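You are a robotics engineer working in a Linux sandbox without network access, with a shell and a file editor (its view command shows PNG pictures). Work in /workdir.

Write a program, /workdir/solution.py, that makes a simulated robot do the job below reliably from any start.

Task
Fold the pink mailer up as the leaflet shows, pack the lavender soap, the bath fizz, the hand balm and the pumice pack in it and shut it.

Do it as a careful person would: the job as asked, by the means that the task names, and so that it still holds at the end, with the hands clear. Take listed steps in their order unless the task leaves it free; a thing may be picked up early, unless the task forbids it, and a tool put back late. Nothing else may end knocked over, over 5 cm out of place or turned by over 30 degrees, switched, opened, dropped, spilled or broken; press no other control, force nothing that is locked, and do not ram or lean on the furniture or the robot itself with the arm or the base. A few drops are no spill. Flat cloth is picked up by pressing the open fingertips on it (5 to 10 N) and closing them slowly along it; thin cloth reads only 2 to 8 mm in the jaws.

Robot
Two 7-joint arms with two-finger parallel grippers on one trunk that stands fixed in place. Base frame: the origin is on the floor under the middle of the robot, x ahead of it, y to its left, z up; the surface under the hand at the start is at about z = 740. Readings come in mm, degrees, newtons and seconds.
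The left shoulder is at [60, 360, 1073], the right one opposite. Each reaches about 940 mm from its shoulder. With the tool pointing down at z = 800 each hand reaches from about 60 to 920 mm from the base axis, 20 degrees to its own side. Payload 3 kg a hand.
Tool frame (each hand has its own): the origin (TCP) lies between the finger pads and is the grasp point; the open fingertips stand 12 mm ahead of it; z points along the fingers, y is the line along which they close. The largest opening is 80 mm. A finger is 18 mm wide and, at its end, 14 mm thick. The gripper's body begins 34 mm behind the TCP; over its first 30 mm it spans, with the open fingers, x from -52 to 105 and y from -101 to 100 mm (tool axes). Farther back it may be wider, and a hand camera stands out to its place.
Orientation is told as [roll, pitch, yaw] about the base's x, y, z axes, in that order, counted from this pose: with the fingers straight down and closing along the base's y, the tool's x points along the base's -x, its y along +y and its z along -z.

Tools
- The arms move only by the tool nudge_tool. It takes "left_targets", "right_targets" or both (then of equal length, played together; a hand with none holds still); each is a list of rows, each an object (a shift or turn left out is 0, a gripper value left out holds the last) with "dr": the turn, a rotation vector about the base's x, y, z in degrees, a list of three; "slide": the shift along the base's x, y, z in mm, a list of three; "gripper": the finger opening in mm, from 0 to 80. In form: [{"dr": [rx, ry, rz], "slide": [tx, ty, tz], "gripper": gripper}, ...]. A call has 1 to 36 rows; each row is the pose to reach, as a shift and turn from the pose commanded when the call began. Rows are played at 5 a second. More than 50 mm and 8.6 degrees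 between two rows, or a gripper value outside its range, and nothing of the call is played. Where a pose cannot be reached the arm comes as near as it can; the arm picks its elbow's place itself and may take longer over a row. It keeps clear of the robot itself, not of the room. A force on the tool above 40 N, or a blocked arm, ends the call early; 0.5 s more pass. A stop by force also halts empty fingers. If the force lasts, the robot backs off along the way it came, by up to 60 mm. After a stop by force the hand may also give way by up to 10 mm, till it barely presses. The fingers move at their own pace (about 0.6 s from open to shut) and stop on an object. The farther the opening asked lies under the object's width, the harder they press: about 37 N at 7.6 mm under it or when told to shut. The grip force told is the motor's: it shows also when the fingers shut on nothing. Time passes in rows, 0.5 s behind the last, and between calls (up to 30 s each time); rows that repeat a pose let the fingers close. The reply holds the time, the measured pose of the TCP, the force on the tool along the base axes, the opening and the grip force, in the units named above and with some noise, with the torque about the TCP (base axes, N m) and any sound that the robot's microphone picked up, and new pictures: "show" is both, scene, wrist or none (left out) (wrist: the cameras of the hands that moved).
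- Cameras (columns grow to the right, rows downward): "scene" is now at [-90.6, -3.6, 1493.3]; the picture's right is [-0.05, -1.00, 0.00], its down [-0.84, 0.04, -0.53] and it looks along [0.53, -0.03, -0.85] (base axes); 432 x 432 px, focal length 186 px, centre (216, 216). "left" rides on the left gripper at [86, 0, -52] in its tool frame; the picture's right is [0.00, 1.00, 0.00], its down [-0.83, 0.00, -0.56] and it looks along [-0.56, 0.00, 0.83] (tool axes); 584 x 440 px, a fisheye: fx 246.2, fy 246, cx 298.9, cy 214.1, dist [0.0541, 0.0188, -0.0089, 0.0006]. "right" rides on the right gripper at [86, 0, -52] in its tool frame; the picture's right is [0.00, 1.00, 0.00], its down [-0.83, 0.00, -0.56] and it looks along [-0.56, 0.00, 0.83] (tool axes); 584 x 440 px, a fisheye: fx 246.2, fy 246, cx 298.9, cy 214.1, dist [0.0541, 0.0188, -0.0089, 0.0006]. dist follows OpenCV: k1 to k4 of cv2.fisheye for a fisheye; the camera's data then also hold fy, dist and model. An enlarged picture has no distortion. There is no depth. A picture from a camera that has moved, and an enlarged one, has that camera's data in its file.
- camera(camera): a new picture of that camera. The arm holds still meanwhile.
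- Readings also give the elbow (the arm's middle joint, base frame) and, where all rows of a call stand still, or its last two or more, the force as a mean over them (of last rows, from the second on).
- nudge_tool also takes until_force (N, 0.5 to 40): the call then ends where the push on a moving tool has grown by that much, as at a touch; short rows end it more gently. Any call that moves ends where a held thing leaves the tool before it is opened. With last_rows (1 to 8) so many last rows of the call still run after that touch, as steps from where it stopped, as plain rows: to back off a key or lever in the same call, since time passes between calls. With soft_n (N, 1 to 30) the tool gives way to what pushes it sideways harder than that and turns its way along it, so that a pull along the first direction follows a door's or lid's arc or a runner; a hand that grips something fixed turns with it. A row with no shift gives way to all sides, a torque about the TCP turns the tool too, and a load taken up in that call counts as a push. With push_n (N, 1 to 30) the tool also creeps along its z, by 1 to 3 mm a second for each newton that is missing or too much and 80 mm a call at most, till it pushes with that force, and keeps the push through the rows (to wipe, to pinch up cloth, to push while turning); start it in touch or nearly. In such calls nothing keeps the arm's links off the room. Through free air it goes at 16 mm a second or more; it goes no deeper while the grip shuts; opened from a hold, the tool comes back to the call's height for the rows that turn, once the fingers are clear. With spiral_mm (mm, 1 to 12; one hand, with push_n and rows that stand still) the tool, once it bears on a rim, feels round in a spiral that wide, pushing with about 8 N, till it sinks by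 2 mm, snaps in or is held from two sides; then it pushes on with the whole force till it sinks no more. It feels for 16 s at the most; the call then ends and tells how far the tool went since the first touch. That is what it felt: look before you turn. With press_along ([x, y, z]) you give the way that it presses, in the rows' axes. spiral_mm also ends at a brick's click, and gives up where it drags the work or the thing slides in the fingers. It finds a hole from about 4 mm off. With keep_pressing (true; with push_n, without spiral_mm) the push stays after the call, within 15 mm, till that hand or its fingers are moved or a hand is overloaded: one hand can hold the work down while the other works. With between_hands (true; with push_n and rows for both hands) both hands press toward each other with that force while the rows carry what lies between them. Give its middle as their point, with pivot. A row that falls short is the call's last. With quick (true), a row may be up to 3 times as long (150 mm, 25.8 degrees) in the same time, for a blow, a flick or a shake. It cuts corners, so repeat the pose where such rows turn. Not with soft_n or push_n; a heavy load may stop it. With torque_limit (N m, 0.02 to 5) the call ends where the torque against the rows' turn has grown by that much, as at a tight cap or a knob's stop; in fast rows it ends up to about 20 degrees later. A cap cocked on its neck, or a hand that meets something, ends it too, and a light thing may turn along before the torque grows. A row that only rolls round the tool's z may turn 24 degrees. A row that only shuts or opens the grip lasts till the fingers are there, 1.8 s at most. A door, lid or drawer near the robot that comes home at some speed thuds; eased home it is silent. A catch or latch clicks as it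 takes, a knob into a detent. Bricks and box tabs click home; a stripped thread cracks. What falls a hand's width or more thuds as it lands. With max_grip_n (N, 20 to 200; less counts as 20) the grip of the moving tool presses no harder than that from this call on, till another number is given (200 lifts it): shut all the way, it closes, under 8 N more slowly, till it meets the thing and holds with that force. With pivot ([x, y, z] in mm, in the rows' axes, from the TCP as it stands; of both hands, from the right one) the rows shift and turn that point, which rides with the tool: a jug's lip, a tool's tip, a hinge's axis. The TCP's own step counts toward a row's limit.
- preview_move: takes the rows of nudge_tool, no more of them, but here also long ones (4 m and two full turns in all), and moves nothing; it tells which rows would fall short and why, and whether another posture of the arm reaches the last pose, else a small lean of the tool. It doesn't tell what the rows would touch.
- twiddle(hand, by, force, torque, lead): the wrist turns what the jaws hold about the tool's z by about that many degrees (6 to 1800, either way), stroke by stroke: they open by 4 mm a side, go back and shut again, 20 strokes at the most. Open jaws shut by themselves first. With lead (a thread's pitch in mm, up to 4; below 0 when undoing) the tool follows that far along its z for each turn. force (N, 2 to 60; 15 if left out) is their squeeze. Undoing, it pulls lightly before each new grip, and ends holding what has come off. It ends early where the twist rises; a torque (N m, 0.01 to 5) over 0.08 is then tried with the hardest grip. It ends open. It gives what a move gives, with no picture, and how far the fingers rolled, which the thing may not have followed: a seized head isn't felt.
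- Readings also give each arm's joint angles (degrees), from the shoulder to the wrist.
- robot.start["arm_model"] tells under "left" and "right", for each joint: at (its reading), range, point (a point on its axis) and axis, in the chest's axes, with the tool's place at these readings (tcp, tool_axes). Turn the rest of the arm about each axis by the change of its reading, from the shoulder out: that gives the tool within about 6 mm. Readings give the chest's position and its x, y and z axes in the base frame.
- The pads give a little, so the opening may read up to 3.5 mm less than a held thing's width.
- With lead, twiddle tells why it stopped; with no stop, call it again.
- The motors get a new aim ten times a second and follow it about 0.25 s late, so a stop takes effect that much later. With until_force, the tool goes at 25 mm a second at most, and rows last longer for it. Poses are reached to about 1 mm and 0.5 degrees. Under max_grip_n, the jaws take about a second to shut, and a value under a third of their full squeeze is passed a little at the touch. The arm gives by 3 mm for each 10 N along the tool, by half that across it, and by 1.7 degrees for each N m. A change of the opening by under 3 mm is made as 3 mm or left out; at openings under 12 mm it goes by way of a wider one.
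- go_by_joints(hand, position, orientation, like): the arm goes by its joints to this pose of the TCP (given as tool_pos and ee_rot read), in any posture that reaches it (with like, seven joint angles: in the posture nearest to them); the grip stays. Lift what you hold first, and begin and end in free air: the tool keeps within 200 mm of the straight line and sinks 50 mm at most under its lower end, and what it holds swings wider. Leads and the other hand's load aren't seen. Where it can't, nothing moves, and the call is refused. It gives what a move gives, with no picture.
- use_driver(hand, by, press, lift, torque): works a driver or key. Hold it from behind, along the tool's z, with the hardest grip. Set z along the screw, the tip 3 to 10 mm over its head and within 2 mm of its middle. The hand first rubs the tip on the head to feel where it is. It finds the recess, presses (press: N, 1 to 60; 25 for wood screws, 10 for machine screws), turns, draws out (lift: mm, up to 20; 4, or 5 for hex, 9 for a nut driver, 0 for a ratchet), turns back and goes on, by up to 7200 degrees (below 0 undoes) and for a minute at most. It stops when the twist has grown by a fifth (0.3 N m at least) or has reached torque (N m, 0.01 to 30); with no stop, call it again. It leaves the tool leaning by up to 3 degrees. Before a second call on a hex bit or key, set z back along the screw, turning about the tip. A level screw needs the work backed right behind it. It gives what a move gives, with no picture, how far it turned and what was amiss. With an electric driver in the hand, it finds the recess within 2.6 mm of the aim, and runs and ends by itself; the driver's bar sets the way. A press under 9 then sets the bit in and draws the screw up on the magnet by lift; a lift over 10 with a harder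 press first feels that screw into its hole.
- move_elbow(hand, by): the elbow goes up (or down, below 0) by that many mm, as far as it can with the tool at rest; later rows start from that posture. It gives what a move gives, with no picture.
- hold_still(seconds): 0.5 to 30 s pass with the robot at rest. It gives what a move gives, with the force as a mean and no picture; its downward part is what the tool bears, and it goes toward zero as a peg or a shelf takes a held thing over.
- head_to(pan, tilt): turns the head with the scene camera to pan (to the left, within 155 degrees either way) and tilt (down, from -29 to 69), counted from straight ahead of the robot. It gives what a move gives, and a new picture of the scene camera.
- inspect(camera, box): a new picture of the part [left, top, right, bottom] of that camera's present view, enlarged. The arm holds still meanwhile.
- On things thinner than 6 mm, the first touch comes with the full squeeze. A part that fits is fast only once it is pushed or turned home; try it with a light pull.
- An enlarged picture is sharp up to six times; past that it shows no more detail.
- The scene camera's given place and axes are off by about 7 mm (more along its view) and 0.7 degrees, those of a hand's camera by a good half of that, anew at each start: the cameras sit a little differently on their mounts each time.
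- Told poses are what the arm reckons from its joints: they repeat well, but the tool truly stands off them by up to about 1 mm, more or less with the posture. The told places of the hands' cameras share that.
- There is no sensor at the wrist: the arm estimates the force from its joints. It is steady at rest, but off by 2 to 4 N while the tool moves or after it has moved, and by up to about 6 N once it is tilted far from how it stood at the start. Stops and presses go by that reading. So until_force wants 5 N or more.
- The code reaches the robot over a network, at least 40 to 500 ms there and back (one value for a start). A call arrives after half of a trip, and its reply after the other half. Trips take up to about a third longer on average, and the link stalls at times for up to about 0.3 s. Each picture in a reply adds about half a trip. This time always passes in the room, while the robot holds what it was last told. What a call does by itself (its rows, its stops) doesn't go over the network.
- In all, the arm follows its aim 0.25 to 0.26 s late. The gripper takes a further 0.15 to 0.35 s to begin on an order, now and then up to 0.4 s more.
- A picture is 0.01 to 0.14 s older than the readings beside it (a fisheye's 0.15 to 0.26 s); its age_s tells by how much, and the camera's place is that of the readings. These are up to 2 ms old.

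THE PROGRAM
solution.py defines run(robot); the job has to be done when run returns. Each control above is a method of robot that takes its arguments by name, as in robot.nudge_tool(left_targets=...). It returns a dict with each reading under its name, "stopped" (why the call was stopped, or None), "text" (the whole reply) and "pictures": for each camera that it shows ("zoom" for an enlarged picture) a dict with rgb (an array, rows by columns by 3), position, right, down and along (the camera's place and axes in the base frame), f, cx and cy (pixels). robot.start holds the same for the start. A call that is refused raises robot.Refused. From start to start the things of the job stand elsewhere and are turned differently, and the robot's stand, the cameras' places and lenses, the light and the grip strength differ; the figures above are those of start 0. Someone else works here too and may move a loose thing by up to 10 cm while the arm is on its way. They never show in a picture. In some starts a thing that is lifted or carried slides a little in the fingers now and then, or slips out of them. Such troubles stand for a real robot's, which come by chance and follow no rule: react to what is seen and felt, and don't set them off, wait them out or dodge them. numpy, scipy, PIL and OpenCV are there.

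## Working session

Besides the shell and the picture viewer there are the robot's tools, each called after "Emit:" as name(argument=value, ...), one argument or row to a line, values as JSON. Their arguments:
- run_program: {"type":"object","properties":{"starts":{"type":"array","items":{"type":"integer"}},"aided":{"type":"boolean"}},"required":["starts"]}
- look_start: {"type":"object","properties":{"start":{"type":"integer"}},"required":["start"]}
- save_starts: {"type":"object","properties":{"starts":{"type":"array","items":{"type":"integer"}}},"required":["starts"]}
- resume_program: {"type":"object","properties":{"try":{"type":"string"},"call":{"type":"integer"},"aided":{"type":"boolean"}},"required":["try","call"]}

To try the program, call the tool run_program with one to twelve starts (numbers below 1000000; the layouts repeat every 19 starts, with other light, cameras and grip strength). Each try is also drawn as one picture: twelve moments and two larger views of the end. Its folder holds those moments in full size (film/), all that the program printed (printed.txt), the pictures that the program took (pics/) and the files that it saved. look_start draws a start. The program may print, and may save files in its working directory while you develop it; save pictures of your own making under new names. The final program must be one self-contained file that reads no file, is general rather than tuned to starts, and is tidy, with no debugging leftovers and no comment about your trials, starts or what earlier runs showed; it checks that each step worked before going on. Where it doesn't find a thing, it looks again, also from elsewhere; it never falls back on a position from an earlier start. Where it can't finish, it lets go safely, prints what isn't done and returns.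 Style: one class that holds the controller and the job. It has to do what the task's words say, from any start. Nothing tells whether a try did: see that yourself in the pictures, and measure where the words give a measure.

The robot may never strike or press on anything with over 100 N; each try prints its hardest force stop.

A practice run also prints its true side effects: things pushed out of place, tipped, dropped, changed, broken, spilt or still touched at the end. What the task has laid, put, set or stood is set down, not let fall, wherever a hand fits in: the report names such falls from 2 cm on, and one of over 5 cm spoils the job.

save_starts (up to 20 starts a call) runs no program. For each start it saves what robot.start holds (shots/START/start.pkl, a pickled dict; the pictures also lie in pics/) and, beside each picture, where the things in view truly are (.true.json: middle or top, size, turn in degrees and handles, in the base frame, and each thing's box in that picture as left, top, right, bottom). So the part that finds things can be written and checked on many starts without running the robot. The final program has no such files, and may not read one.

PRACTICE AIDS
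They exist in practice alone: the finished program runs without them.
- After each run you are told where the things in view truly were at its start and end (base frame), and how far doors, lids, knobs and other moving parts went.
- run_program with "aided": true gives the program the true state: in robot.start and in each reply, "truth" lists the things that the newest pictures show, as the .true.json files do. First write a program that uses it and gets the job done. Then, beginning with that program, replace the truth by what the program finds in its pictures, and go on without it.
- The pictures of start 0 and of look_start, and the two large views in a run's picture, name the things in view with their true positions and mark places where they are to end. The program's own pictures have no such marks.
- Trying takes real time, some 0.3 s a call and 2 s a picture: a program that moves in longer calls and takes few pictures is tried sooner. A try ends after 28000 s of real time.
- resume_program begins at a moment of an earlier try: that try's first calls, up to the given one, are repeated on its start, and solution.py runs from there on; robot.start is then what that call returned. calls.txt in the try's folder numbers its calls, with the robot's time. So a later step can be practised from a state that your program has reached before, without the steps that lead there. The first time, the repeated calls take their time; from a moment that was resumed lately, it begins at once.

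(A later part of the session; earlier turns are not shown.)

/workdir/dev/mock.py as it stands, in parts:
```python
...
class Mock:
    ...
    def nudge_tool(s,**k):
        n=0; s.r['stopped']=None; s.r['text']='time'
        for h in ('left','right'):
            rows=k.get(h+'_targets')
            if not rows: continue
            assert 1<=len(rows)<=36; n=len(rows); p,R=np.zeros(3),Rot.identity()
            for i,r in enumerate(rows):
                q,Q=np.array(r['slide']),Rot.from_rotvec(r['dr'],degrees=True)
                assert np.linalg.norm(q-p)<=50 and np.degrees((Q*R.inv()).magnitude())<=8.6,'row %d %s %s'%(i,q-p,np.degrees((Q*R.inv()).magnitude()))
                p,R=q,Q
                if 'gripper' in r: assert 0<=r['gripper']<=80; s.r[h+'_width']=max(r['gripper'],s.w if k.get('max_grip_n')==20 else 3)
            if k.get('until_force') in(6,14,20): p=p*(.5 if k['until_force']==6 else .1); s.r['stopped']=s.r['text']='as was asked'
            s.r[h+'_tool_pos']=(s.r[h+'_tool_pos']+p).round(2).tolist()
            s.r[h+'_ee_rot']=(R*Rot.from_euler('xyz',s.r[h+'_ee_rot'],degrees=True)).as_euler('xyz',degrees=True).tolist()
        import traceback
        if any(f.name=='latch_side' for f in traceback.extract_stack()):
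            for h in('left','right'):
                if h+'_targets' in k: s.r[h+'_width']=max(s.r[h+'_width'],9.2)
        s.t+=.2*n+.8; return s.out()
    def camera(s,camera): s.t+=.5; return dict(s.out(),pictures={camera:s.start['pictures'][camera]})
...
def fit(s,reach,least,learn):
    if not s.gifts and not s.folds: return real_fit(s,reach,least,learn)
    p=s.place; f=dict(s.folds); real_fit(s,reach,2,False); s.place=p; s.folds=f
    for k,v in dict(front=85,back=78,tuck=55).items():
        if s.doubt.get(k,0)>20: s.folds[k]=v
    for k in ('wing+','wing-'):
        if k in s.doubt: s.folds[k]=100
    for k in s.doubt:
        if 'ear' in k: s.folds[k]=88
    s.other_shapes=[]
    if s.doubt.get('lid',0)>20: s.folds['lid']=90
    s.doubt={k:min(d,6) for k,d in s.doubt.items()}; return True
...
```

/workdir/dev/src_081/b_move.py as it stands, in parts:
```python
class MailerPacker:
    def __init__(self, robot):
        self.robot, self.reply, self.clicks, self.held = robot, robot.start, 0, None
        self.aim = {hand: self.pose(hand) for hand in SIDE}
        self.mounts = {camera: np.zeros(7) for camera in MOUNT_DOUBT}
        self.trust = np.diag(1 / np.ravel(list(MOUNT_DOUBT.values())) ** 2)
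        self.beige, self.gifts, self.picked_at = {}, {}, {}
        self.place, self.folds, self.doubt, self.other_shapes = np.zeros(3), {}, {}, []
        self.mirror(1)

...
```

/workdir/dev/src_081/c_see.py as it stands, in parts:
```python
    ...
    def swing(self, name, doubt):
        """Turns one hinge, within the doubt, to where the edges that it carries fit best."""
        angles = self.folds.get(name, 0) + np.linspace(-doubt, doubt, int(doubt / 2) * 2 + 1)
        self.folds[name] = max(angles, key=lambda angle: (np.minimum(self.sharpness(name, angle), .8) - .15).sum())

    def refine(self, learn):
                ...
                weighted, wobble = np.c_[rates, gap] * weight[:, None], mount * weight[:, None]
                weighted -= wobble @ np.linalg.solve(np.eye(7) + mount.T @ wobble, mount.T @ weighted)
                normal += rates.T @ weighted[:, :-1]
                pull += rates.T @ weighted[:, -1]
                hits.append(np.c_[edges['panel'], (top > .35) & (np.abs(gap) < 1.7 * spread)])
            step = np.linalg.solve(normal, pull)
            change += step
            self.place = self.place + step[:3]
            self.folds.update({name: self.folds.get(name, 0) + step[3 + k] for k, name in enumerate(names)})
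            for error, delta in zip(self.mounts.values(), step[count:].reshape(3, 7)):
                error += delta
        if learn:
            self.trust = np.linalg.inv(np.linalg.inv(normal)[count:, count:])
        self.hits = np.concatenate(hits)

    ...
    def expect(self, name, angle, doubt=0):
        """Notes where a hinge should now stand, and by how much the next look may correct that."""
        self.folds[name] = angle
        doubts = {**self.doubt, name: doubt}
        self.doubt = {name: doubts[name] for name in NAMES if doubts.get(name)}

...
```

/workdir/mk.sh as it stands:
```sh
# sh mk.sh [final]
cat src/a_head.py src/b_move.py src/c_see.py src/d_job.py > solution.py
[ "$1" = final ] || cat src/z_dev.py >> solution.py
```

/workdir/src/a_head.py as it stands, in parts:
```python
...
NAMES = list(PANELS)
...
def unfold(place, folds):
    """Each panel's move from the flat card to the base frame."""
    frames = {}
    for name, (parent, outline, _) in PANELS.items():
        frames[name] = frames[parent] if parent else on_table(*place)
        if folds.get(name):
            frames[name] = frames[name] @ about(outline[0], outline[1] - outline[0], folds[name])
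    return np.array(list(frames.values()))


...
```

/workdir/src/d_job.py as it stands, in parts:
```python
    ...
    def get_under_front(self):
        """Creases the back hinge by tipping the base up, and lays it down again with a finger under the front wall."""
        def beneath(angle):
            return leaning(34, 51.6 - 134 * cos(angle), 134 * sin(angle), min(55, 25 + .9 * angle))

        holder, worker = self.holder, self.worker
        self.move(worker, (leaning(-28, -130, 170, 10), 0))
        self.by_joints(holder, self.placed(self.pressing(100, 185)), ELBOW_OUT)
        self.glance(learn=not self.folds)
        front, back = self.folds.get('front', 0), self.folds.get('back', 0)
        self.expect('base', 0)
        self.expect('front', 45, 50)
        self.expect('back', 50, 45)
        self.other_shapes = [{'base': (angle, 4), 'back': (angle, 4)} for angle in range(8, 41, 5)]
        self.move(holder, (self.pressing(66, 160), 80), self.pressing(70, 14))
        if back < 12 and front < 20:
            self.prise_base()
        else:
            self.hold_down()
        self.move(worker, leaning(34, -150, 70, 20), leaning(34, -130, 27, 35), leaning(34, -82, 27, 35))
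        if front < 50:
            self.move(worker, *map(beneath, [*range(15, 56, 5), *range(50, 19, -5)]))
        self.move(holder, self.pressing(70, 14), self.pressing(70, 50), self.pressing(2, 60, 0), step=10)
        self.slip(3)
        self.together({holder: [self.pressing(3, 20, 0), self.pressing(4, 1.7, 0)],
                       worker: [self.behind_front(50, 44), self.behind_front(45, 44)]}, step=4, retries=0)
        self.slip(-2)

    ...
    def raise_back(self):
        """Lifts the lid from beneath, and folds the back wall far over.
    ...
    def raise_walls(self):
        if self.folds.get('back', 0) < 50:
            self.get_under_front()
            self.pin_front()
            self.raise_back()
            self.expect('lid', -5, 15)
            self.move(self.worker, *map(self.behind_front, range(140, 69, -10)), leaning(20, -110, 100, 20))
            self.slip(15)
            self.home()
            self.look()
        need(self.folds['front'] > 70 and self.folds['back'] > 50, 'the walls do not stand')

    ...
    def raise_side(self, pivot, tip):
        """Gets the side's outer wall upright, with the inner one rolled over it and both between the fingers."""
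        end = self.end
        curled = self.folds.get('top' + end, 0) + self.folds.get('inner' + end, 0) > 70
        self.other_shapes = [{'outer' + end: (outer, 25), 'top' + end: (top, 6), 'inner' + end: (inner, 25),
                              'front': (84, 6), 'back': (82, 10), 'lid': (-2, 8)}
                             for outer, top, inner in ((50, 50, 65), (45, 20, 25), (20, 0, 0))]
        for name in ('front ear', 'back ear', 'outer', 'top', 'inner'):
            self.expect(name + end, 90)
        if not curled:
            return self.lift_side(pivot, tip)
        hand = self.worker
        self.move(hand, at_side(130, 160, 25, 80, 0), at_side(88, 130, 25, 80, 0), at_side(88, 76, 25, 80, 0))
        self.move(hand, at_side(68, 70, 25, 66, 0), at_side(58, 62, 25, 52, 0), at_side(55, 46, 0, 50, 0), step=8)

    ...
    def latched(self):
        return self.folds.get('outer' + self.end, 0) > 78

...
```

```bash
cd /workdir && python3 - <<'E'
def sub(p,*pairs):
    s=open(p).read()
    for a,b in pairs:
        assert s.count(a)==1,(p,a,s.count(a)); s=s.replace(a,b)
    open(p,'w').write(s)
sub('src/a_head.py',("if folds.get(name):","if folds[name]:"))
sub('src/b_move.py',("np.zeros(3), {}, {}, []","np.zeros(3), dict.fromkeys(NAMES, 0), {}, []"))
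sub('src/c_see.py',("angles = self.folds.get(name, 0) +","angles = self.folds[name] +"),("{name: self.folds.get(name, 0) + step","{name: self.folds[name] + step"))
sub('src/d_job.py',("learn=not self.folds","learn=not self.doubt"),
 ("self.folds.get('front', 0), self.folds.get('back', 0)","self.folds['front'], self.folds['back']"),
 ("if self.folds.get('back', 0) < 50:","if self.folds['back'] < 50:"),
 ("self.folds.get('top' + end, 0) + self.folds.get('inner' + end, 0)","self.folds['top' + end] + self.folds['inner' + end]"),
 ("self.folds.get('outer' + self.end, 0)","self.folds['outer' + self.end]"),
 ("""            self.raise_back()
            self.expect('lid', -5, 15)
""","""            self.expect('lid', -5, 15)
            self.raise_back()
"""))
sub('dev/mock.py',("        s.t+=.2*n+.8;","""        for h in('left','right'): s.r[h+'_wrist_force']=[0,0,25 if any(f.name=='crease' for f in traceback.extract_stack()) else 0]
        s.t+=.2*n+.8;"""),("not s.gifts and not s.folds","not s.gifts and not s.doubt"))
E
sh mk.sh && python3 dev/mock.py | tail -20; grep -n "FAILED" /tmp/mock_log.txt
```

```text
Could not shut the lid: the lid is not down
Could not shut the lid: the lid is not down
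Could not shut the lid: the lid is not down
Could not shut the lid: the lid is not down
Could not shut the lid: the lid is not down
Not done: shut the lid
t=711
mock: 403 calls, 711 s
316:!! FAILED shut the lid RuntimeError('the lid is not down')
326:!! FAILED shut the lid RuntimeError('the lid is not down')
336:!! FAILED shut the lid RuntimeError('the lid is not down')
346:!! FAILED shut the lid RuntimeError('the lid is not down')
356:!! FAILED shut the lid RuntimeError('the lid is not down')
```

Emit:
run_program(
  starts=[76,77,78,79,80,81,82,83,84,85,86,87],
  aided=true,
)

```text
start 76: the program ran to its end; ended at 534 s after 331 calls; force stops 1, the hardest at 40 N; side effects: none; picture: runs/083_start76/film.png
truly, at the start (base frame, mm): pink mailer middle [569.0, 51.0, 741.0], turned 107.0 degrees; lavender soap middle [646.0, 359.0, 749.0], turned -19.0 degrees; pink mailer inside top [565.0, 49.0, 743.0], turned 107.0 degrees; bath fizz middle [756.0, 258.0, 749.0], turned -115.0 degrees; hand balm middle [773.0, -297.0, 749.0], turned -80.0 degrees; pumice pack middle [549.0, -322.0, 749.0], turned 126.0 degrees; pink mailer right inner wall middle [511.0, 233.0, 741.0], turned to 0.0 degrees (shut 90.0, open 0.0); pink mailer right front ear middle [609.0, 186.0, 741.0], turned to -0.0 degrees (shut 90.0, open 0.0); pink mailer right wall top middle [521.0, 203.0, 741.0], turned to -0.0 degrees (shut 90.0, open 0.0); pink mailer right outer wall middle [531.0, 172.0, 741.0], turned to -0.0 degrees (shut 90.0, open 0.0); pink mailer left back ear middle [528.0, -85.0, 741.0], turned to 0.0 degrees (shut 90.0, open 0.0); pink mailer left lid wing middle [448.0, -100.0, 741.0], turned to 0.0 degrees (shut 90.0, open 0.0);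 pink mailer left inner wall middle [626.0, -132.0, 741.0], turned to -0.0 degrees (shut 90.0, open 0.0); pink mailer left wall top middle [616.0, -102.0, 741.0], turned to -0.0 degrees (shut 90.0, open 0.0); pink mailer left outer wall middle [607.0, -71.0, 741.0], turned to -0.0 degrees (shut 90.0, open 0.0); pink mailer right back ear middle [458.0, 139.0, 741.0], turned to 0.0 degrees (shut 90.0, open 0.0)
truly, at the end (base frame, mm): pink mailer middle [493.0, 4.0, 741.0], turned -89.0 degrees; pink mailer left wall top middle [491.0, 99.0, 800.0], turned to 89.9 degrees (shut 90.0, open 0.0); pink mailer right wall top middle [495.0, -91.0, 800.0], turned to 90.1 degrees (shut 90.0, open 0.0); pink mailer left outer wall middle [491.0, 102.0, 771.0], turned to 89.5 degrees (shut 90.0, open 0.0); pink mailer left inner wall middle [491.0, 95.0, 771.0], turned to 89.4 degrees (shut 90.0, open 0.0); pink mailer right outer wall middle [495.0, -95.0, 771.0], turned to 89.5 degrees (shut 90.0, open 0.0); pink mailer left lid wing middle [492.0, 88.0, 776.0], turned to 97.3 degrees (shut 90.0, open 0.0); pink mailer right inner wall middle [495.0, -87.0, 771.0], turned to 89.2 degrees (shut 90.0, open 0.0); pink mailer right lid wing middle [496.0, -78.0, 777.0], turned to 103.3 degrees (shut 90.0, open 0.0); pink mailer lid middle [493.0, 4.0, 797.0], turned to 91.5 degrees (shut 90.0, open 0.0); pink mailer front wall middle [441.0, 3.0, 770.0], turned to 89.2 degrees (shut 90.0, open 0.0); pink mailer tuck flap middle [444.0, 3.0, 769.0], turned to 88.0 degrees (shut 90.0, open 0.0); pink mailer back wall middle [544.0, 5.0, 771.0], turned to 91.2 degrees (shut 90.0, open 0.0)
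truly, parts that move: pink mailer right inner wall turns from 90 (shut) to 0 (open) degrees: 0 at the start, 0 to 103.8 on the way, 89.2 at the end; pink mailer right front ear turns from 90 (shut) to 0 (open) degrees: -0 at the start, -27.2 to 161.6 on the way, 89.4 at the end; pink mailer right wall top turns from 90 (shut) to 0 (open) degrees: -0 at the start, -0 to 99.2 on the way, 90.1 at the end; pink mailer right outer wall turns from 90 (shut) to 0 (open) degrees: -0 at the start, -0 to 90.4 on the way, 89.5 at the end; pink mailer left back ear turns from 90 (shut) to 0 (open) degrees: 0 at the start, -12.1 to 151 on the way, 89.5 at the end; pink mailer left lid wing turns from 90 (shut) to 0 (open) degrees: 0 at the start, 0 to 171 on the way, 97.3 at the end; pink mailer left inner wall turns from 90 (shut) to 0 (open) degrees: -0 at the start, -0 to 106.5 on the way, 89.4 at the end; pink mailer left wall top turns from 90 (shut) to 0 (open) degrees: -0 at the start, -0 to 98.8 on the way, 89.9 at the end
Could not put the gifts aside: the hand balm is not between the fingers
The mailer is folded, packed and shut.
t=533

start 77: the program ran to its end; ended at 686 s after 354 calls; force stops 2, the hardest at 40 N; side effects: none; picture: runs/083_start77/film.png
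truly, at the start (base frame, mm): pink mailer middle [458.0, -13.0, 741.0], turned -99.0 degrees; lavender soap middle [377.0, 383.0, 749.0], turned 70.0 degrees; pink mailer inside top [462.0, -14.0, 743.0], turned -99.0 degrees; bath fizz middle [613.0, 409.0, 749.0], turned -116.0 degrees; hand balm middle [554.0, -239.0, 749.0], turned 6.0 degrees; pumice pack middle [454.0, -289.0, 749.0], turned 140.0 degrees; pink mailer left inner wall middle [488.0, 176.0, 741.0], turned to -0.0 degrees (shut 90.0, open 0.0); pink mailer left wall top middle [483.0, 145.0, 741.0], turned to -0.0 degrees (shut 90.0, open 0.0); pink mailer left outer wall middle [478.0, 113.0, 741.0], turned to -0.0 degrees (shut 90.0, open 0.0); pink mailer left back ear middle [555.0, 90.0, 741.0], turned to 0.0 degrees (shut 90.0, open 0.0); pink mailer right inner wall middle [428.0, -202.0, 741.0], turned to -0.0 degrees (shut 90.0, open 0.0); pink mailer right back ear middle [518.0, -142.0, 741.0], turned to 0.0 degrees (shut 90.0, open 0.0); pink mailer right wall top middle [433.0, -171.0, 741.0], turned to -0.0 degrees (shut 90.0, open 0.0); pink mailer right outer wall middle [438.0, -139.0, 741.0], turned to -0.0 degrees (shut 90.0, open 0.0); pink mailer right lid wing middle [599.0, -145.0, 741.0], turned to 0.0 degrees (shut 90.0, open 0.0); pink mailer left front ear middle [399.0, 115.0, 741.0], turned to -0.0 degrees (shut 90.0, open 0.0)
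truly, at the end (base frame, mm): pink mailer middle [477.0, 2.0, 741.0], turned -90.0 degrees; pink mailer left wall top middle [476.0, 97.0, 800.0], turned to 89.6 degrees (shut 90.0, open 0.0); pink mailer right wall top middle [477.0, -94.0, 800.0], turned to 90.2 degrees (shut 90.0, open 0.0); pink mailer left outer wall middle [476.0, 100.0, 771.0], turned to 89.5 degrees (shut 90.0, open 0.0); pink mailer right outer wall middle [477.0, -97.0, 771.0], turned to 89.5 degrees (shut 90.0, open 0.0); pink mailer left inner wall middle [476.0, 93.0, 771.0], turned to 89.7 degrees (shut 90.0, open 0.0); pink mailer left lid wing middle [478.0, 86.0, 776.0], turned to 98.1 degrees (shut 90.0, open 0.0); pink mailer right inner wall middle [477.0, -90.0, 771.0], turned to 89.1 degrees (shut 90.0, open 0.0); pink mailer right lid wing middle [478.0, -81.0, 777.0], turned to 103.3 degrees (shut 90.0, open 0.0); pink mailer lid middle [477.0, 2.0, 797.0], turned to 91.5 degrees (shut 90.0, open 0.0); pink mailer front wall middle [425.0, 1.0, 770.0], turned to 89.3 degrees (shut 90.0, open 0.0); pink mailer tuck flap middle [428.0, 1.0, 769.0], turned to 88.1 degrees (shut 90.0, open 0.0); pink mailer back wall middle [528.0, 2.0, 771.0], turned to 91.2 degrees (shut 90.0, open 0.0)
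truly, parts that move: pink mailer left inner wall turns from 90 (shut) to 0 (open) degrees: -0 at the start, -0 to 109.2 on the way, 89.7 at the end; pink mailer left wall top turns from 90 (shut) to 0 (open) degrees: -0 at the start, -0 to 99.4 on the way, 89.6 at the end; pink mailer left outer wall turns from 90 (shut) to 0 (open) degrees: -0 at the start, -0 to 90.4 on the way, 89.5 at the end; pink mailer left back ear turns from 90 (shut) to 0 (open) degrees: 0 at the start, -4.8 to 151.6 on the way, 89.5 at the end; pink mailer right inner wall turns from 90 (shut) to 0 (open) degrees: -0 at the start, -0 to 109.6 on the way, 89.1 at the end; pink mailer right back ear turns from 90 (shut) to 0 (open) degrees: 0 at the start, -1 to 145.7 on the way, 89.4 at the end; pink mailer right wall top turns from 90 (shut) to 0 (open) degrees: -0 at the start, -0 to 99.2 on the way, 90.2 at the end; pink mailer right outer wall turns from 90 (shut) to 0 (open) degrees: -0 at the start, -0 to 90.4 on the way, 89.5 at the end
Could not raise the front and back walls: stopped in row 13 (right hand): the force on the tool passed its limit at 40 N (the readings are from after the stop); the commanded pose is now the measured one
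Could not raise the front and back walls: stopped in row 12 (right hand): the force on the tool passed its limit at 40 N (the readings are from after the stop); the commanded pose is now the measured one
The mailer is folded, packed and shut.
t=684

start 78: the program ran to its end; ended at 541 s after 335 calls; force stops 1, the hardest at 40 N; side effects: none; picture: runs/083_start78/film.png
truly, at the start (base frame, mm): pink mailer middle [485.0, 48.0, 741.0], turned 122.0 degrees; lavender soap middle [521.0, 231.0, 749.0], turned 129.0 degrees; pink mailer inside top [482.0, 46.0, 743.0], turned 122.0 degrees; bath fizz middle [457.0, 378.0, 749.0], turned 69.0 degrees; hand balm middle [441.0, -362.0, 749.0], turned -98.0 degrees; pumice pack middle [623.0, -234.0, 749.0], turned -143.0 degrees; pink mailer right front ear middle [490.0, 189.0, 741.0], turned to -0.0 degrees (shut 90.0, open 0.0); pink mailer right outer wall middle [418.0, 156.0, 741.0], turned to -0.0 degrees (shut 90.0, open 0.0); pink mailer right wall top middle [400.0, 183.0, 741.0], turned to -0.0 degrees (shut 90.0, open 0.0); pink mailer right inner wall middle [384.0, 210.0, 741.0], turned to 0.0 degrees (shut 90.0, open 0.0); pink mailer front wall middle [553.0, 91.0, 741.0], turned to 0.0 degrees (shut 90.0, open 0.0); pink mailer right back ear middle [356.0, 105.0, 741.0], turned to 0.0 degrees (shut 90.0, open 0.0); pink mailer left inner wall middle [587.0, -114.0, 741.0], turned to -0.0 degrees (shut 90.0, open 0.0); pink mailer left wall top middle [570.0, -87.0, 741.0], turned to -0.0 degrees (shut 90.0, open 0.0); pink mailer left back ear middle [481.0, -93.0, 741.0], turned to 0.0 degrees (shut 90.0, open 0.0); pink mailer left outer wall middle [553.0,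 -60.0, 741.0], turned to -0.0 degrees (shut 90.0, open 0.0)
truly, at the end (base frame, mm): pink mailer middle [477.0, 2.0, 741.0], turned -90.0 degrees; pink mailer left wall top middle [477.0, 97.0, 800.0], turned to 90.0 degrees (shut 90.0, open 0.0); pink mailer right wall top middle [476.0, -93.0, 799.0], turned to 90.6 degrees (shut 90.0, open 0.0); pink mailer left outer wall middle [477.0, 101.0, 771.0], turned to 89.5 degrees (shut 90.0, open 0.0); pink mailer right outer wall middle [476.0, -97.0, 771.0], turned to 89.5 degrees (shut 90.0, open 0.0); pink mailer right front ear middle [447.0, -93.0, 769.0], turned to 89.4 degrees (shut 90.0, open 0.0); pink mailer left inner wall middle [477.0, 93.0, 771.0], turned to 89.3 degrees (shut 90.0, open 0.0); pink mailer left lid wing middle [478.0, 86.0, 776.0], turned to 97.5 degrees (shut 90.0, open 0.0); pink mailer right inner wall middle [476.0, -89.0, 771.0], turned to 88.7 degrees (shut 90.0, open 0.0); pink mailer right lid wing middle [477.0, -80.0, 777.0], turned to 103.3 degrees (shut 90.0, open 0.0); pink mailer lid middle [477.0, 2.0, 797.0], turned to 91.5 degrees (shut 90.0, open 0.0); pink mailer front wall middle [425.0, 2.0, 770.0], turned to 89.3 degrees (shut 90.0, open 0.0); pink mailer tuck flap middle [428.0, 2.0, 769.0], turned to 88.1 degrees (shut 90.0, open 0.0); pink mailer back wall middle [528.0, 2.0, 771.0], turned to 91.2 degrees (shut 90.0, open 0.0)
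truly, parts that move: pink mailer right front ear turns from 90 (shut) to 0 (open) degrees: -0 at the start, -34.7 to 163.7 on the way, 89.4 at the end; pink mailer right outer wall turns from 90 (shut) to 0 (open) degrees: -0 at the start, -0 to 90.4 on the way, 89.5 at the end; pink mailer right wall top turns from 90 (shut) to 0 (open) degrees: -0 at the start, -0 to 99.2 on the way, 90.6 at the end; pink mailer right inner wall turns from 90 (shut) to 0 (open) degrees: 0 at the start, 0 to 108.7 on the way, 88.7 at the end; pink mailer front wall turns from 90 (shut) to 0 (open) degrees: 0 at the start, 0 to 149.8 on the way, 89.3 at the end; pink mailer right back ear turns from 90 (shut) to 0 (open) degrees: 0 at the start, -0.6 to 145.2 on the way, 89.5 at the end; pink mailer left inner wall turns from 90 (shut) to 0 (open) degrees: -0 at the start, -0 to 108.7 on the way, 89.3 at the end; pink mailer left wall top turns from 90 (shut) to 0 (open) degrees: -0 at the start, -0 to 99.2 on the way, 90 at the end
Could not put the gifts aside: the pumice pack is not between the fingers
The mailer is folded, packed and shut.
t=540

start 79: the program ran to its end; ended at 640 s after 346 calls; force stops 0; side effects: none; picture: runs/083_start79/film.png
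truly, at the start (base frame, mm): pink mailer middle [475.0, -19.0, 741.0], turned -60.0 degrees; lavender soap middle [646.0, 329.0, 749.0], turned 72.0 degrees; pink mailer inside top [479.0, -17.0, 743.0], turned -60.0 degrees; bath fizz middle [508.0, 276.0, 749.0], turned 3.0 degrees; hand balm middle [452.0, -504.0, 749.0], turned 120.0 degrees; pumice pack middle [798.0, -175.0, 749.0], turned -60.0 degrees; pink mailer left lid wing middle [561.0, 154.0, 741.0], turned to 0.0 degrees (shut 90.0, open 0.0); pink mailer left back ear middle [486.0, 123.0, 741.0], turned to 0.0 degrees (shut 90.0, open 0.0); pink mailer lid middle [614.0, 60.0, 741.0], turned to -0.0 degrees (shut 90.0, open 0.0); pink mailer tuck flap middle [679.0, 98.0, 741.0], turned to -0.0 degrees (shut 90.0, open 0.0); pink mailer left wall top middle [396.0, 120.0, 741.0], turned to -0.0 degrees (shut 90.0, open 0.0); pink mailer left inner wall middle [381.0, 148.0, 741.0], turned to -0.0 degrees (shut 90.0, open 0.0); pink mailer left outer wall middle [412.0, 92.0, 741.0], turned to -0.0 degrees (shut 90.0, open 0.0); pink mailer right front ear middle [465.0, -160.0, 741.0], turned to -0.0 degrees (shut 90.0, open 0.0); pink mailer back wall middle [546.0, 21.0, 741.0], turned to -0.0 degrees (shut 90.0, open 0.0); pink mailer right inner wall middle [570.0, -185.0, 741.0], turned to -0.0 degrees (shut 90.0, open 0.0)
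truly, at the end (base frame, mm): pink mailer middle [474.0, 2.0, 741.0], turned -88.0 degrees; pink mailer left wall top middle [472.0, 97.0, 800.0], turned to 90.5 degrees (shut 90.0, open 0.0); pink mailer right wall top middle [477.0, -93.0, 800.0], turned to 89.5 degrees (shut 90.0, open 0.0); pink mailer left outer wall middle [472.0, 101.0, 771.0], turned to 89.5 degrees (shut 90.0, open 0.0); pink mailer right outer wall middle [477.0, -96.0, 771.0], turned to 89.5 degrees (shut 90.0, open 0.0); pink mailer right front ear middle [448.0, -94.0, 769.0], turned to 89.4 degrees (shut 90.0, open 0.0); pink mailer left inner wall middle [472.0, 94.0, 771.0], turned to 88.8 degrees (shut 90.0, open 0.0); pink mailer left lid wing middle [473.0, 86.0, 776.0], turned to 97.7 degrees (shut 90.0, open 0.0); pink mailer right inner wall middle [477.0, -89.0, 771.0], turned to 89.7 degrees (shut 90.0, open 0.0); pink mailer right lid wing middle [478.0, -80.0, 777.0], turned to 103.3 degrees (shut 90.0, open 0.0); pink mailer lid middle [475.0, 2.0, 797.0], turned to 91.5 degrees (shut 90.0, open 0.0); pink mailer front wall middle [423.0, 1.0, 770.0], turned to 89.3 degrees (shut 90.0, open 0.0); pink mailer tuck flap middle [426.0, 1.0, 769.0], turned to 88.0 degrees (shut 90.0, open 0.0); pink mailer back wall middle [525.0, 4.0, 771.0], turned to 91.2 degrees (shut 90.0, open 0.0)
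truly, parts that move: pink mailer left lid wing turns from 90 (shut) to 0 (open) degrees: 0 at the start, -0.8 to 170.2 on the way, 97.7 at the end; pink mailer left back ear turns from 90 (shut) to 0 (open) degrees: 0 at the start, -0.9 to 144.2 on the way, 89.4 at the end; pink mailer lid turns from 90 (shut) to 0 (open) degrees: -0 at the start, -24.8 to 91.5 on the way, 91.5 at the end; pink mailer tuck flap turns from 90 (shut) to 0 (open) degrees: -0 at the start, -0 to 114.5 on the way, 88 at the end; pink mailer left wall top turns from 90 (shut) to 0 (open) degrees: -0 at the start, -0 to 99.1 on the way, 90.5 at the end; pink mailer left inner wall turns from 90 (shut) to 0 (open) degrees: -0 at the start, -0 to 94.6 on the way, 88.8 at the end; pink mailer left outer wall turns from 90 (shut) to 0 (open) degrees: -0 at the start, -0 to 90.5 on the way, 89.5 at the end; pink mailer right front ear turns from 90 (shut) to 0 (open) degrees: -0 at the start, -27.8 to 165.7 on the way, 89.4 at the end
Could not put the gifts aside: stopped in row 7 (left hand): the held thing left the tool; the commanded pose is now the measured one
Could not put the gifts aside: the pumice pack is not between the fingers
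The mailer is folded, packed and shut.
t=638

start 80: the program ran to its end; ended at 525 s after 316 calls; force stops 0; side effects: none; picture: runs/083_start80/film.png
truly, at the start (base frame, mm): pink mailer middle [485.0, 14.0, 741.0], turned -156.0 degrees; lavender soap middle [299.0, 138.0, 749.0], turned -132.0 degrees; pink mailer inside top [487.0, 10.0, 743.0], turned -156.0 degrees; bath fizz middle [472.0, 236.0, 749.0], turned 18.0 degrees; hand balm middle [330.0, -294.0, 749.0], turned 99.0 degrees; pumice pack middle [457.0, -311.0, 749.0], turned -98.0 degrees; pink mailer left front ear middle [561.0, 133.0, 741.0], turned to -0.0 degrees (shut 90.0, open 0.0); pink mailer front wall middle [453.0, 88.0, 741.0], turned to 0.0 degrees (shut 90.0, open 0.0); pink mailer left outer wall middle [602.0, 65.0, 741.0], turned to -0.0 degrees (shut 90.0, open 0.0); pink mailer left wall top middle [631.0, 78.0, 741.0], turned to -0.0 degrees (shut 90.0, open 0.0); pink mailer left inner wall middle [660.0, 91.0, 741.0], turned to -0.0 degrees (shut 90.0, open 0.0); pink mailer tuck flap middle [579.0, -201.0, 741.0], turned to -0.0 degrees (shut 90.0, open 0.0); pink mailer right lid wing middle [450.0, -176.0, 741.0], turned to 0.0 degrees (shut 90.0, open 0.0); pink mailer lid middle [549.0, -132.0, 741.0], turned to -0.0 degrees (shut 90.0, open 0.0); pink mailer right front ear middle [346.0, 39.0, 741.0], turned to -0.0 degrees (shut 90.0, open 0.0); pink mailer left back ear middle [624.0, -11.0, 741.0], turned to 0.0 degrees (shut 90.0, open 0.0)
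truly, at the end (base frame, mm): pink mailer middle [477.0, 2.0, 741.0], turned -89.0 degrees; pink mailer left wall top middle [476.0, 97.0, 800.0], turned to 90.0 degrees (shut 90.0, open 0.0); pink mailer right wall top middle [479.0, -94.0, 800.0], turned to 90.0 degrees (shut 90.0, open 0.0); pink mailer left outer wall middle [476.0, 100.0, 771.0], turned to 89.5 degrees (shut 90.0, open 0.0); pink mailer right outer wall middle [479.0, -97.0, 771.0], turned to 89.5 degrees (shut 90.0, open 0.0); pink mailer left inner wall middle [476.0, 93.0, 771.0], turned to 89.3 degrees (shut 90.0, open 0.0); pink mailer left lid wing middle [477.0, 86.0, 776.0], turned to 97.7 degrees (shut 90.0, open 0.0); pink mailer right inner wall middle [479.0, -90.0, 771.0], turned to 89.3 degrees (shut 90.0, open 0.0); pink mailer right lid wing middle [480.0, -81.0, 777.0], turned to 103.3 degrees (shut 90.0, open 0.0); pink mailer lid middle [478.0, 2.0, 797.0], turned to 91.5 degrees (shut 90.0, open 0.0); pink mailer front wall middle [425.0, 1.0, 770.0], turned to 89.2 degrees (shut 90.0, open 0.0); pink mailer tuck flap middle [428.0, 1.0, 769.0], turned to 88.1 degrees (shut 90.0, open 0.0); pink mailer back wall middle [528.0, 2.0, 771.0], turned to 91.2 degrees (shut 90.0, open 0.0)
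truly, parts that move: pink mailer left front ear turns from 90 (shut) to 0 (open) degrees: -0 at the start, -35.3 to 165.8 on the way, 89.4 at the end; pink mailer front wall turns from 90 (shut) to 0 (open) degrees: 0 at the start, 0 to 150.1 on the way, 89.2 at the end; pink mailer left outer wall turns from 90 (shut) to 0 (open) degrees: -0 at the start, -0 to 90.4 on the way, 89.5 at the end; pink mailer left wall top turns from 90 (shut) to 0 (open) degrees: -0 at the start, -0 to 98.9 on the way, 90 at the end; pink mailer left inner wall turns from 90 (shut) to 0 (open) degrees: -0 at the start, -0 to 109.4 on the way, 89.3 at the end; pink mailer tuck flap turns from 90 (shut) to 0 (open) degrees: -0 at the start, -0.3 to 113.6 on the way, 88.1 at the end; pink mailer right lid wing turns from 90 (shut) to 0 (open) degrees: 0 at the start, -0.3 to 172 on the way, 103.3 at the end; pink mailer lid turns from 90 (shut) to 0 (open) degrees: -0 at the start, -27.4 to 91.5 on the way, 91.5 at the end
The mailer is folded, packed and shut.
t=524

start 81: the program ran to its end; ended at 631 s after 316 calls; force stops 0; side effects: none; picture: runs/083_start81/film.png
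truly, at the start (base frame, mm): pink mailer middle [631.0, 36.0, 741.0], turned 66.0 degrees; lavender soap middle [552.0, 272.0, 749.0], turned -159.0 degrees; pink mailer inside top [627.0, 38.0, 743.0], turned 66.0 degrees; bath fizz middle [444.0, 354.0, 749.0], turned -60.0 degrees; hand balm middle [511.0, -295.0, 749.0], turned 135.0 degrees; pumice pack middle [424.0, -102.0, 749.0], turned 116.0 degrees; pink mailer right lid wing middle [530.0, 201.0, 741.0], turned to 0.0 degrees (shut 90.0, open 0.0); pink mailer left inner wall middle [552.0, -138.0, 741.0], turned to -0.0 degrees (shut 90.0, open 0.0); pink mailer left wall top middle [565.0, -109.0, 741.0], turned to -0.0 degrees (shut 90.0, open 0.0); pink mailer tuck flap middle [417.0, 133.0, 741.0], turned to -0.0 degrees (shut 90.0, open 0.0); pink mailer left outer wall middle [579.0, -80.0, 741.0], turned to -0.0 degrees (shut 90.0, open 0.0); pink mailer left front ear middle [655.0, -103.0, 741.0], turned to -0.0 degrees (shut 90.0, open 0.0); pink mailer lid middle [486.0, 102.0, 741.0], turned to -0.0 degrees (shut 90.0, open 0.0); pink mailer left back ear middle [511.0, -38.0, 741.0], turned to 0.0 degrees (shut 90.0, open 0.0); pink mailer right back ear middle [607.0, 176.0, 741.0], turned to 0.0 degrees (shut 90.0, open 0.0); pink mailer back wall middle [558.0, 69.0, 741.0], turned to -0.0 degrees (shut 90.0, open 0.0)
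truly, at the end (base frame, mm): pink mailer left wall top middle [472.0, 97.0, 800.0], turned to 90.5 degrees (shut 90.0, open 0.0); pink mailer right wall top middle [472.0, -93.0, 799.0], turned to 91.8 degrees (shut 90.0, open 0.0); pink mailer left outer wall middle [472.0, 101.0, 771.0], turned to 89.5 degrees (shut 90.0, open 0.0); pink mailer right outer wall middle [472.0, -96.0, 771.0], turned to 89.5 degrees (shut 90.0, open 0.0); pink mailer right front ear middle [442.0, -93.0, 769.0], turned to 89.4 degrees (shut 90.0, open 0.0); pink mailer left inner wall middle [472.0, 94.0, 771.0], turned to 88.8 degrees (shut 90.0, open 0.0); pink mailer left lid wing middle [473.0, 86.0, 776.0], turned to 98.5 degrees (shut 90.0, open 0.0); pink mailer right inner wall middle [472.0, -89.0, 771.0], turned to 87.4 degrees (shut 90.0, open 0.0); pink mailer right lid wing middle [473.0, -80.0, 777.0], turned to 103.3 degrees (shut 90.0, open 0.0); pink mailer lid middle [472.0, 2.0, 797.0], turned to 91.5 degrees (shut 90.0, open 0.0); pink mailer front wall middle [420.0, 2.0, 770.0], turned to 89.3 degrees (shut 90.0, open 0.0); pink mailer tuck flap middle [423.0, 2.0, 769.0], turned to 88.0 degrees (shut 90.0, open 0.0); pink mailer back wall middle [523.0, 2.0, 771.0], turned to 91.2 degrees (shut 90.0, open 0.0)
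truly, parts that move: pink mailer right lid wing turns from 90 (shut) to 0 (open) degrees: 0 at the start, -0.1 to 172 on the way, 103.3 at the end; pink mailer left inner wall turns from 90 (shut) to 0 (open) degrees: -0 at the start, -0 to 108.8 on the way, 88.8 at the end; pink mailer left wall top turns from 90 (shut) to 0 (open) degrees: -0 at the start, -0 to 99.1 on the way, 90.5 at the end; pink mailer tuck flap turns from 90 (shut) to 0 (open) degrees: -0 at the start, -0 to 114.3 on the way, 88 at the end; pink mailer left outer wall turns from 90 (shut) to 0 (open) degrees: -0 at the start, -0 to 90.4 on the way, 89.5 at the end; pink mailer left front ear turns from 90 (shut) to 0 (open) degrees: -0 at the start, -27.8 to 162.6 on the way, 89.4 at the end; pink mailer lid turns from 90 (shut) to 0 (open) degrees: -0 at the start, -27.6 to 91.5 on the way, 91.5 at the end; pink mailer left back ear turns from 90 (shut) to 0 (open) degrees: 0 at the start, -13.2 to 147.2 on the way, 89.5 at the end
The mailer is folded, packed and shut.
t=629

start 82: the program ran to its end; ended at 622 s after 314 calls; force stops 1, the hardest at 40 N; side effects: none; picture: runs/083_start82/film.png
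truly, at the start (base frame, mm): pink mailer middle [506.0, 132.0, 741.0], turned 100.0 degrees; lavender soap middle [560.0, 363.0, 749.0], turned -62.0 degrees; pink mailer inside top [502.0, 131.0, 743.0], turned 100.0 degrees; bath fizz middle [647.0, 332.0, 749.0], turned -91.0 degrees; hand balm middle [467.0, -217.0, 749.0], turned -176.0 degrees; pumice pack middle [583.0, -283.0, 749.0], turned 5.0 degrees; pink mailer right wall top middle [479.0, 289.0, 741.0], turned to -0.0 degrees (shut 90.0, open 0.0); pink mailer right outer wall middle [484.0, 257.0, 741.0], turned to -0.0 degrees (shut 90.0, open 0.0); pink mailer right front ear middle [564.0, 261.0, 741.0], turned to -0.0 degrees (shut 90.0, open 0.0); pink mailer right inner wall middle [473.0, 320.0, 741.0], turned to -0.0 degrees (shut 90.0, open 0.0); pink mailer right back ear middle [408.0, 234.0, 741.0], turned to 0.0 degrees (shut 90.0, open 0.0); pink mailer left inner wall middle [539.0, -57.0, 741.0], turned to -0.0 degrees (shut 90.0, open 0.0); pink mailer front wall middle [585.0, 145.0, 741.0], turned to 0.0 degrees (shut 90.0, open 0.0); pink mailer left wall top middle [534.0, -26.0, 741.0], turned to -0.0 degrees (shut 90.0, open 0.0); pink mailer back wall middle [427.0, 118.0, 741.0], turned to -0.0 degrees (shut 90.0, open 0.0); pink mailer left outer wall middle [528.0, 6.0, 741.0], turned to -0.0 degrees (shut 90.0, open 0.0)
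truly, at the end (base frame, mm): pink mailer middle [485.0, 3.0, 741.0], turned -89.0 degrees; pink mailer left wall top middle [484.0, 98.0, 800.0], turned to 89.8 degrees (shut 90.0, open 0.0); pink mailer right wall top middle [486.0, -92.0, 800.0], turned to 90.4 degrees (shut 90.0, open 0.0); pink mailer left outer wall middle [484.0, 101.0, 771.0], turned to 89.5 degrees (shut 90.0, open 0.0); pink mailer left inner wall middle [484.0, 94.0, 771.0], turned to 89.5 degrees (shut 90.0, open 0.0); pink mailer right outer wall middle [486.0, -96.0, 771.0], turned to 89.5 degrees (shut 90.0, open 0.0); pink mailer left lid wing middle [485.0, 87.0, 776.0], turned to 98.6 degrees (shut 90.0, open 0.0); pink mailer right inner wall middle [486.0, -89.0, 771.0], turned to 88.9 degrees (shut 90.0, open 0.0); pink mailer right lid wing middle [487.0, -79.0, 777.0], turned to 103.3 degrees (shut 90.0, open 0.0); pink mailer lid middle [485.0, 3.0, 797.0], turned to 91.5 degrees (shut 90.0, open 0.0); pink mailer front wall middle [433.0, 2.0, 770.0], turned to 89.2 degrees (shut 90.0, open 0.0); pink mailer tuck flap middle [436.0, 2.0, 769.0], turned to 88.0 degrees (shut 90.0, open 0.0); pink mailer back wall middle [536.0, 3.0, 771.0], turned to 91.2 degrees (shut 90.0, open 0.0)
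truly, parts that move: pink mailer right wall top turns from 90 (shut) to 0 (open) degrees: -0 at the start, -0 to 99.2 on the way, 90.4 at the end; pink mailer right outer wall turns from 90 (shut) to 0 (open) degrees: -0 at the start, -0 to 90.4 on the way, 89.5 at the end; pink mailer right front ear turns from 90 (shut) to 0 (open) degrees: -0 at the start, -35 to 161.7 on the way, 89.4 at the end; pink mailer right inner wall turns from 90 (shut) to 0 (open) degrees: -0 at the start, -0 to 109.2 on the way, 88.9 at the end; pink mailer right back ear turns from 90 (shut) to 0 (open) degrees: 0 at the start, -0.9 to 146.3 on the way, 89.5 at the end; pink mailer left inner wall turns from 90 (shut) to 0 (open) degrees: -0 at the start, -0 to 109.6 on the way, 89.5 at the end; pink mailer front wall turns from 90 (shut) to 0 (open) degrees: 0 at the start, 0 to 150 on the way, 89.2 at the end; pink mailer left wall top turns from 90 (shut) to 0 (open) degrees: -0 at the start, -0 to 98.9 on the way, 89.8 at the end
The mailer is folded, packed and shut.
t=620

start 83: the program ran to its end; ended at 525 s after 338 calls; force stops 0; side effects: none; picture: runs/083_start83/film.png
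truly, at the start (base frame, mm): pink mailer middle [641.0, 56.0, 741.0], turned 116.0 degrees; lavender soap middle [417.0, 389.0, 749.0], turned 127.0 degrees; pink mailer inside top [637.0, 54.0, 743.0], turned 116.0 degrees; bath fizz middle [515.0, 353.0, 749.0], turned -28.0 degrees; hand balm middle [515.0, -260.0, 749.0], turned 18.0 degrees; pumice pack middle [787.0, -199.0, 749.0], turned -26.0 degrees; pink mailer left lid wing middle [544.0, -111.0, 741.0], turned to 0.0 degrees (shut 90.0, open 0.0); pink mailer left back ear middle [621.0, -84.0, 741.0], turned to 0.0 degrees (shut 90.0, open 0.0); pink mailer left inner wall middle [724.0, -116.0, 741.0], turned to -0.0 degrees (shut 90.0, open 0.0); pink mailer tuck flap middle [430.0, -47.0, 741.0], turned to -0.0 degrees (shut 90.0, open 0.0); pink mailer left wall top middle [710.0, -88.0, 741.0], turned to -0.0 degrees (shut 90.0, open 0.0); pink mailer lid middle [497.0, -14.0, 741.0], turned to -0.0 degrees (shut 90.0, open 0.0); pink mailer left outer wall middle [696.0, -59.0, 741.0], turned to -0.0 degrees (shut 90.0, open 0.0); pink mailer back wall middle [568.0, 21.0, 741.0], turned to -0.0 degrees (shut 90.0, open 0.0); pink mailer right inner wall middle [557.0, 228.0, 741.0], turned to -0.0 degrees (shut 90.0, open 0.0); pink mailer right wall top middle [571.0, 200.0, 741.0], turned to -0.0 degrees (shut 90.0, open 0.0)
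truly, at the end (base frame, mm): pink mailer middle [482.0, 0.0, 741.0], turned -91.0 degrees; pink mailer left wall top middle [483.0, 95.0, 800.0], turned to 89.7 degrees (shut 90.0, open 0.0); pink mailer right wall top middle [480.0, -95.0, 800.0], turned to 90.2 degrees (shut 90.0, open 0.0); pink mailer left outer wall middle [483.0, 99.0, 771.0], turned to 89.5 degrees (shut 90.0, open 0.0); pink mailer right outer wall middle [480.0, -98.0, 771.0], turned to 89.5 degrees (shut 90.0, open 0.0); pink mailer right front ear middle [451.0, -95.0, 769.0], turned to 89.4 degrees (shut 90.0, open 0.0); pink mailer left inner wall middle [483.0, 92.0, 771.0], turned to 89.6 degrees (shut 90.0, open 0.0); pink mailer left lid wing middle [484.0, 84.0, 776.0], turned to 97.4 degrees (shut 90.0, open 0.0); pink mailer right inner wall middle [480.0, -91.0, 771.0], turned to 89.1 degrees (shut 90.0, open 0.0); pink mailer right lid wing middle [482.0, -82.0, 777.0], turned to 103.3 degrees (shut 90.0, open 0.0); pink mailer lid middle [482.0, 0.0, 797.0], turned to 91.5 degrees (shut 90.0, open 0.0); pink mailer front wall middle [430.0, 1.0, 770.0], turned to 89.3 degrees (shut 90.0, open 0.0); pink mailer tuck flap middle [433.0, 1.0, 769.0], turned to 88.1 degrees (shut 90.0, open 0.0); pink mailer back wall middle [532.0, 0.0, 771.0], turned to 91.2 degrees (shut 90.0, open 0.0)
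truly, parts that move: pink mailer left lid wing turns from 90 (shut) to 0 (open) degrees: 0 at the start, 0 to 171.3 on the way, 97.4 at the end; pink mailer left back ear turns from 90 (shut) to 0 (open) degrees: 0 at the start, -9.9 to 152 on the way, 89.5 at the end; pink mailer left inner wall turns from 90 (shut) to 0 (open) degrees: -0 at the start, -0 to 110.1 on the way, 89.6 at the end; pink mailer tuck flap turns from 90 (shut) to 0 (open) degrees: -0 at the start, -0.2 to 115.8 on the way, 88.1 at the end; pink mailer left wall top turns from 90 (shut) to 0 (open) degrees: -0 at the start, -0 to 98.9 on the way, 89.7 at the end; pink mailer lid turns from 90 (shut) to 0 (open) degrees: -0 at the start, -26.9 to 91.5 on the way, 91.5 at the end; pink mailer left outer wall turns from 90 (shut) to 0 (open) degrees: -0 at the start, -0 to 90.4 on the way, 89.5 at the end; pink mailer back wall turns from 90 (shut) to 0 (open) degrees: -0 at the start, -0 to 140.9 on the way, 91.2 at the end
Could not put the gifts aside: the fingers met something
The mailer is folded, packed and shut.
t=524

start 84: the program ran to its end; ended at 586 s after 363 calls; force stops 3, the hardest at 40 N; side effects: none; picture: runs/083_start84/film.png
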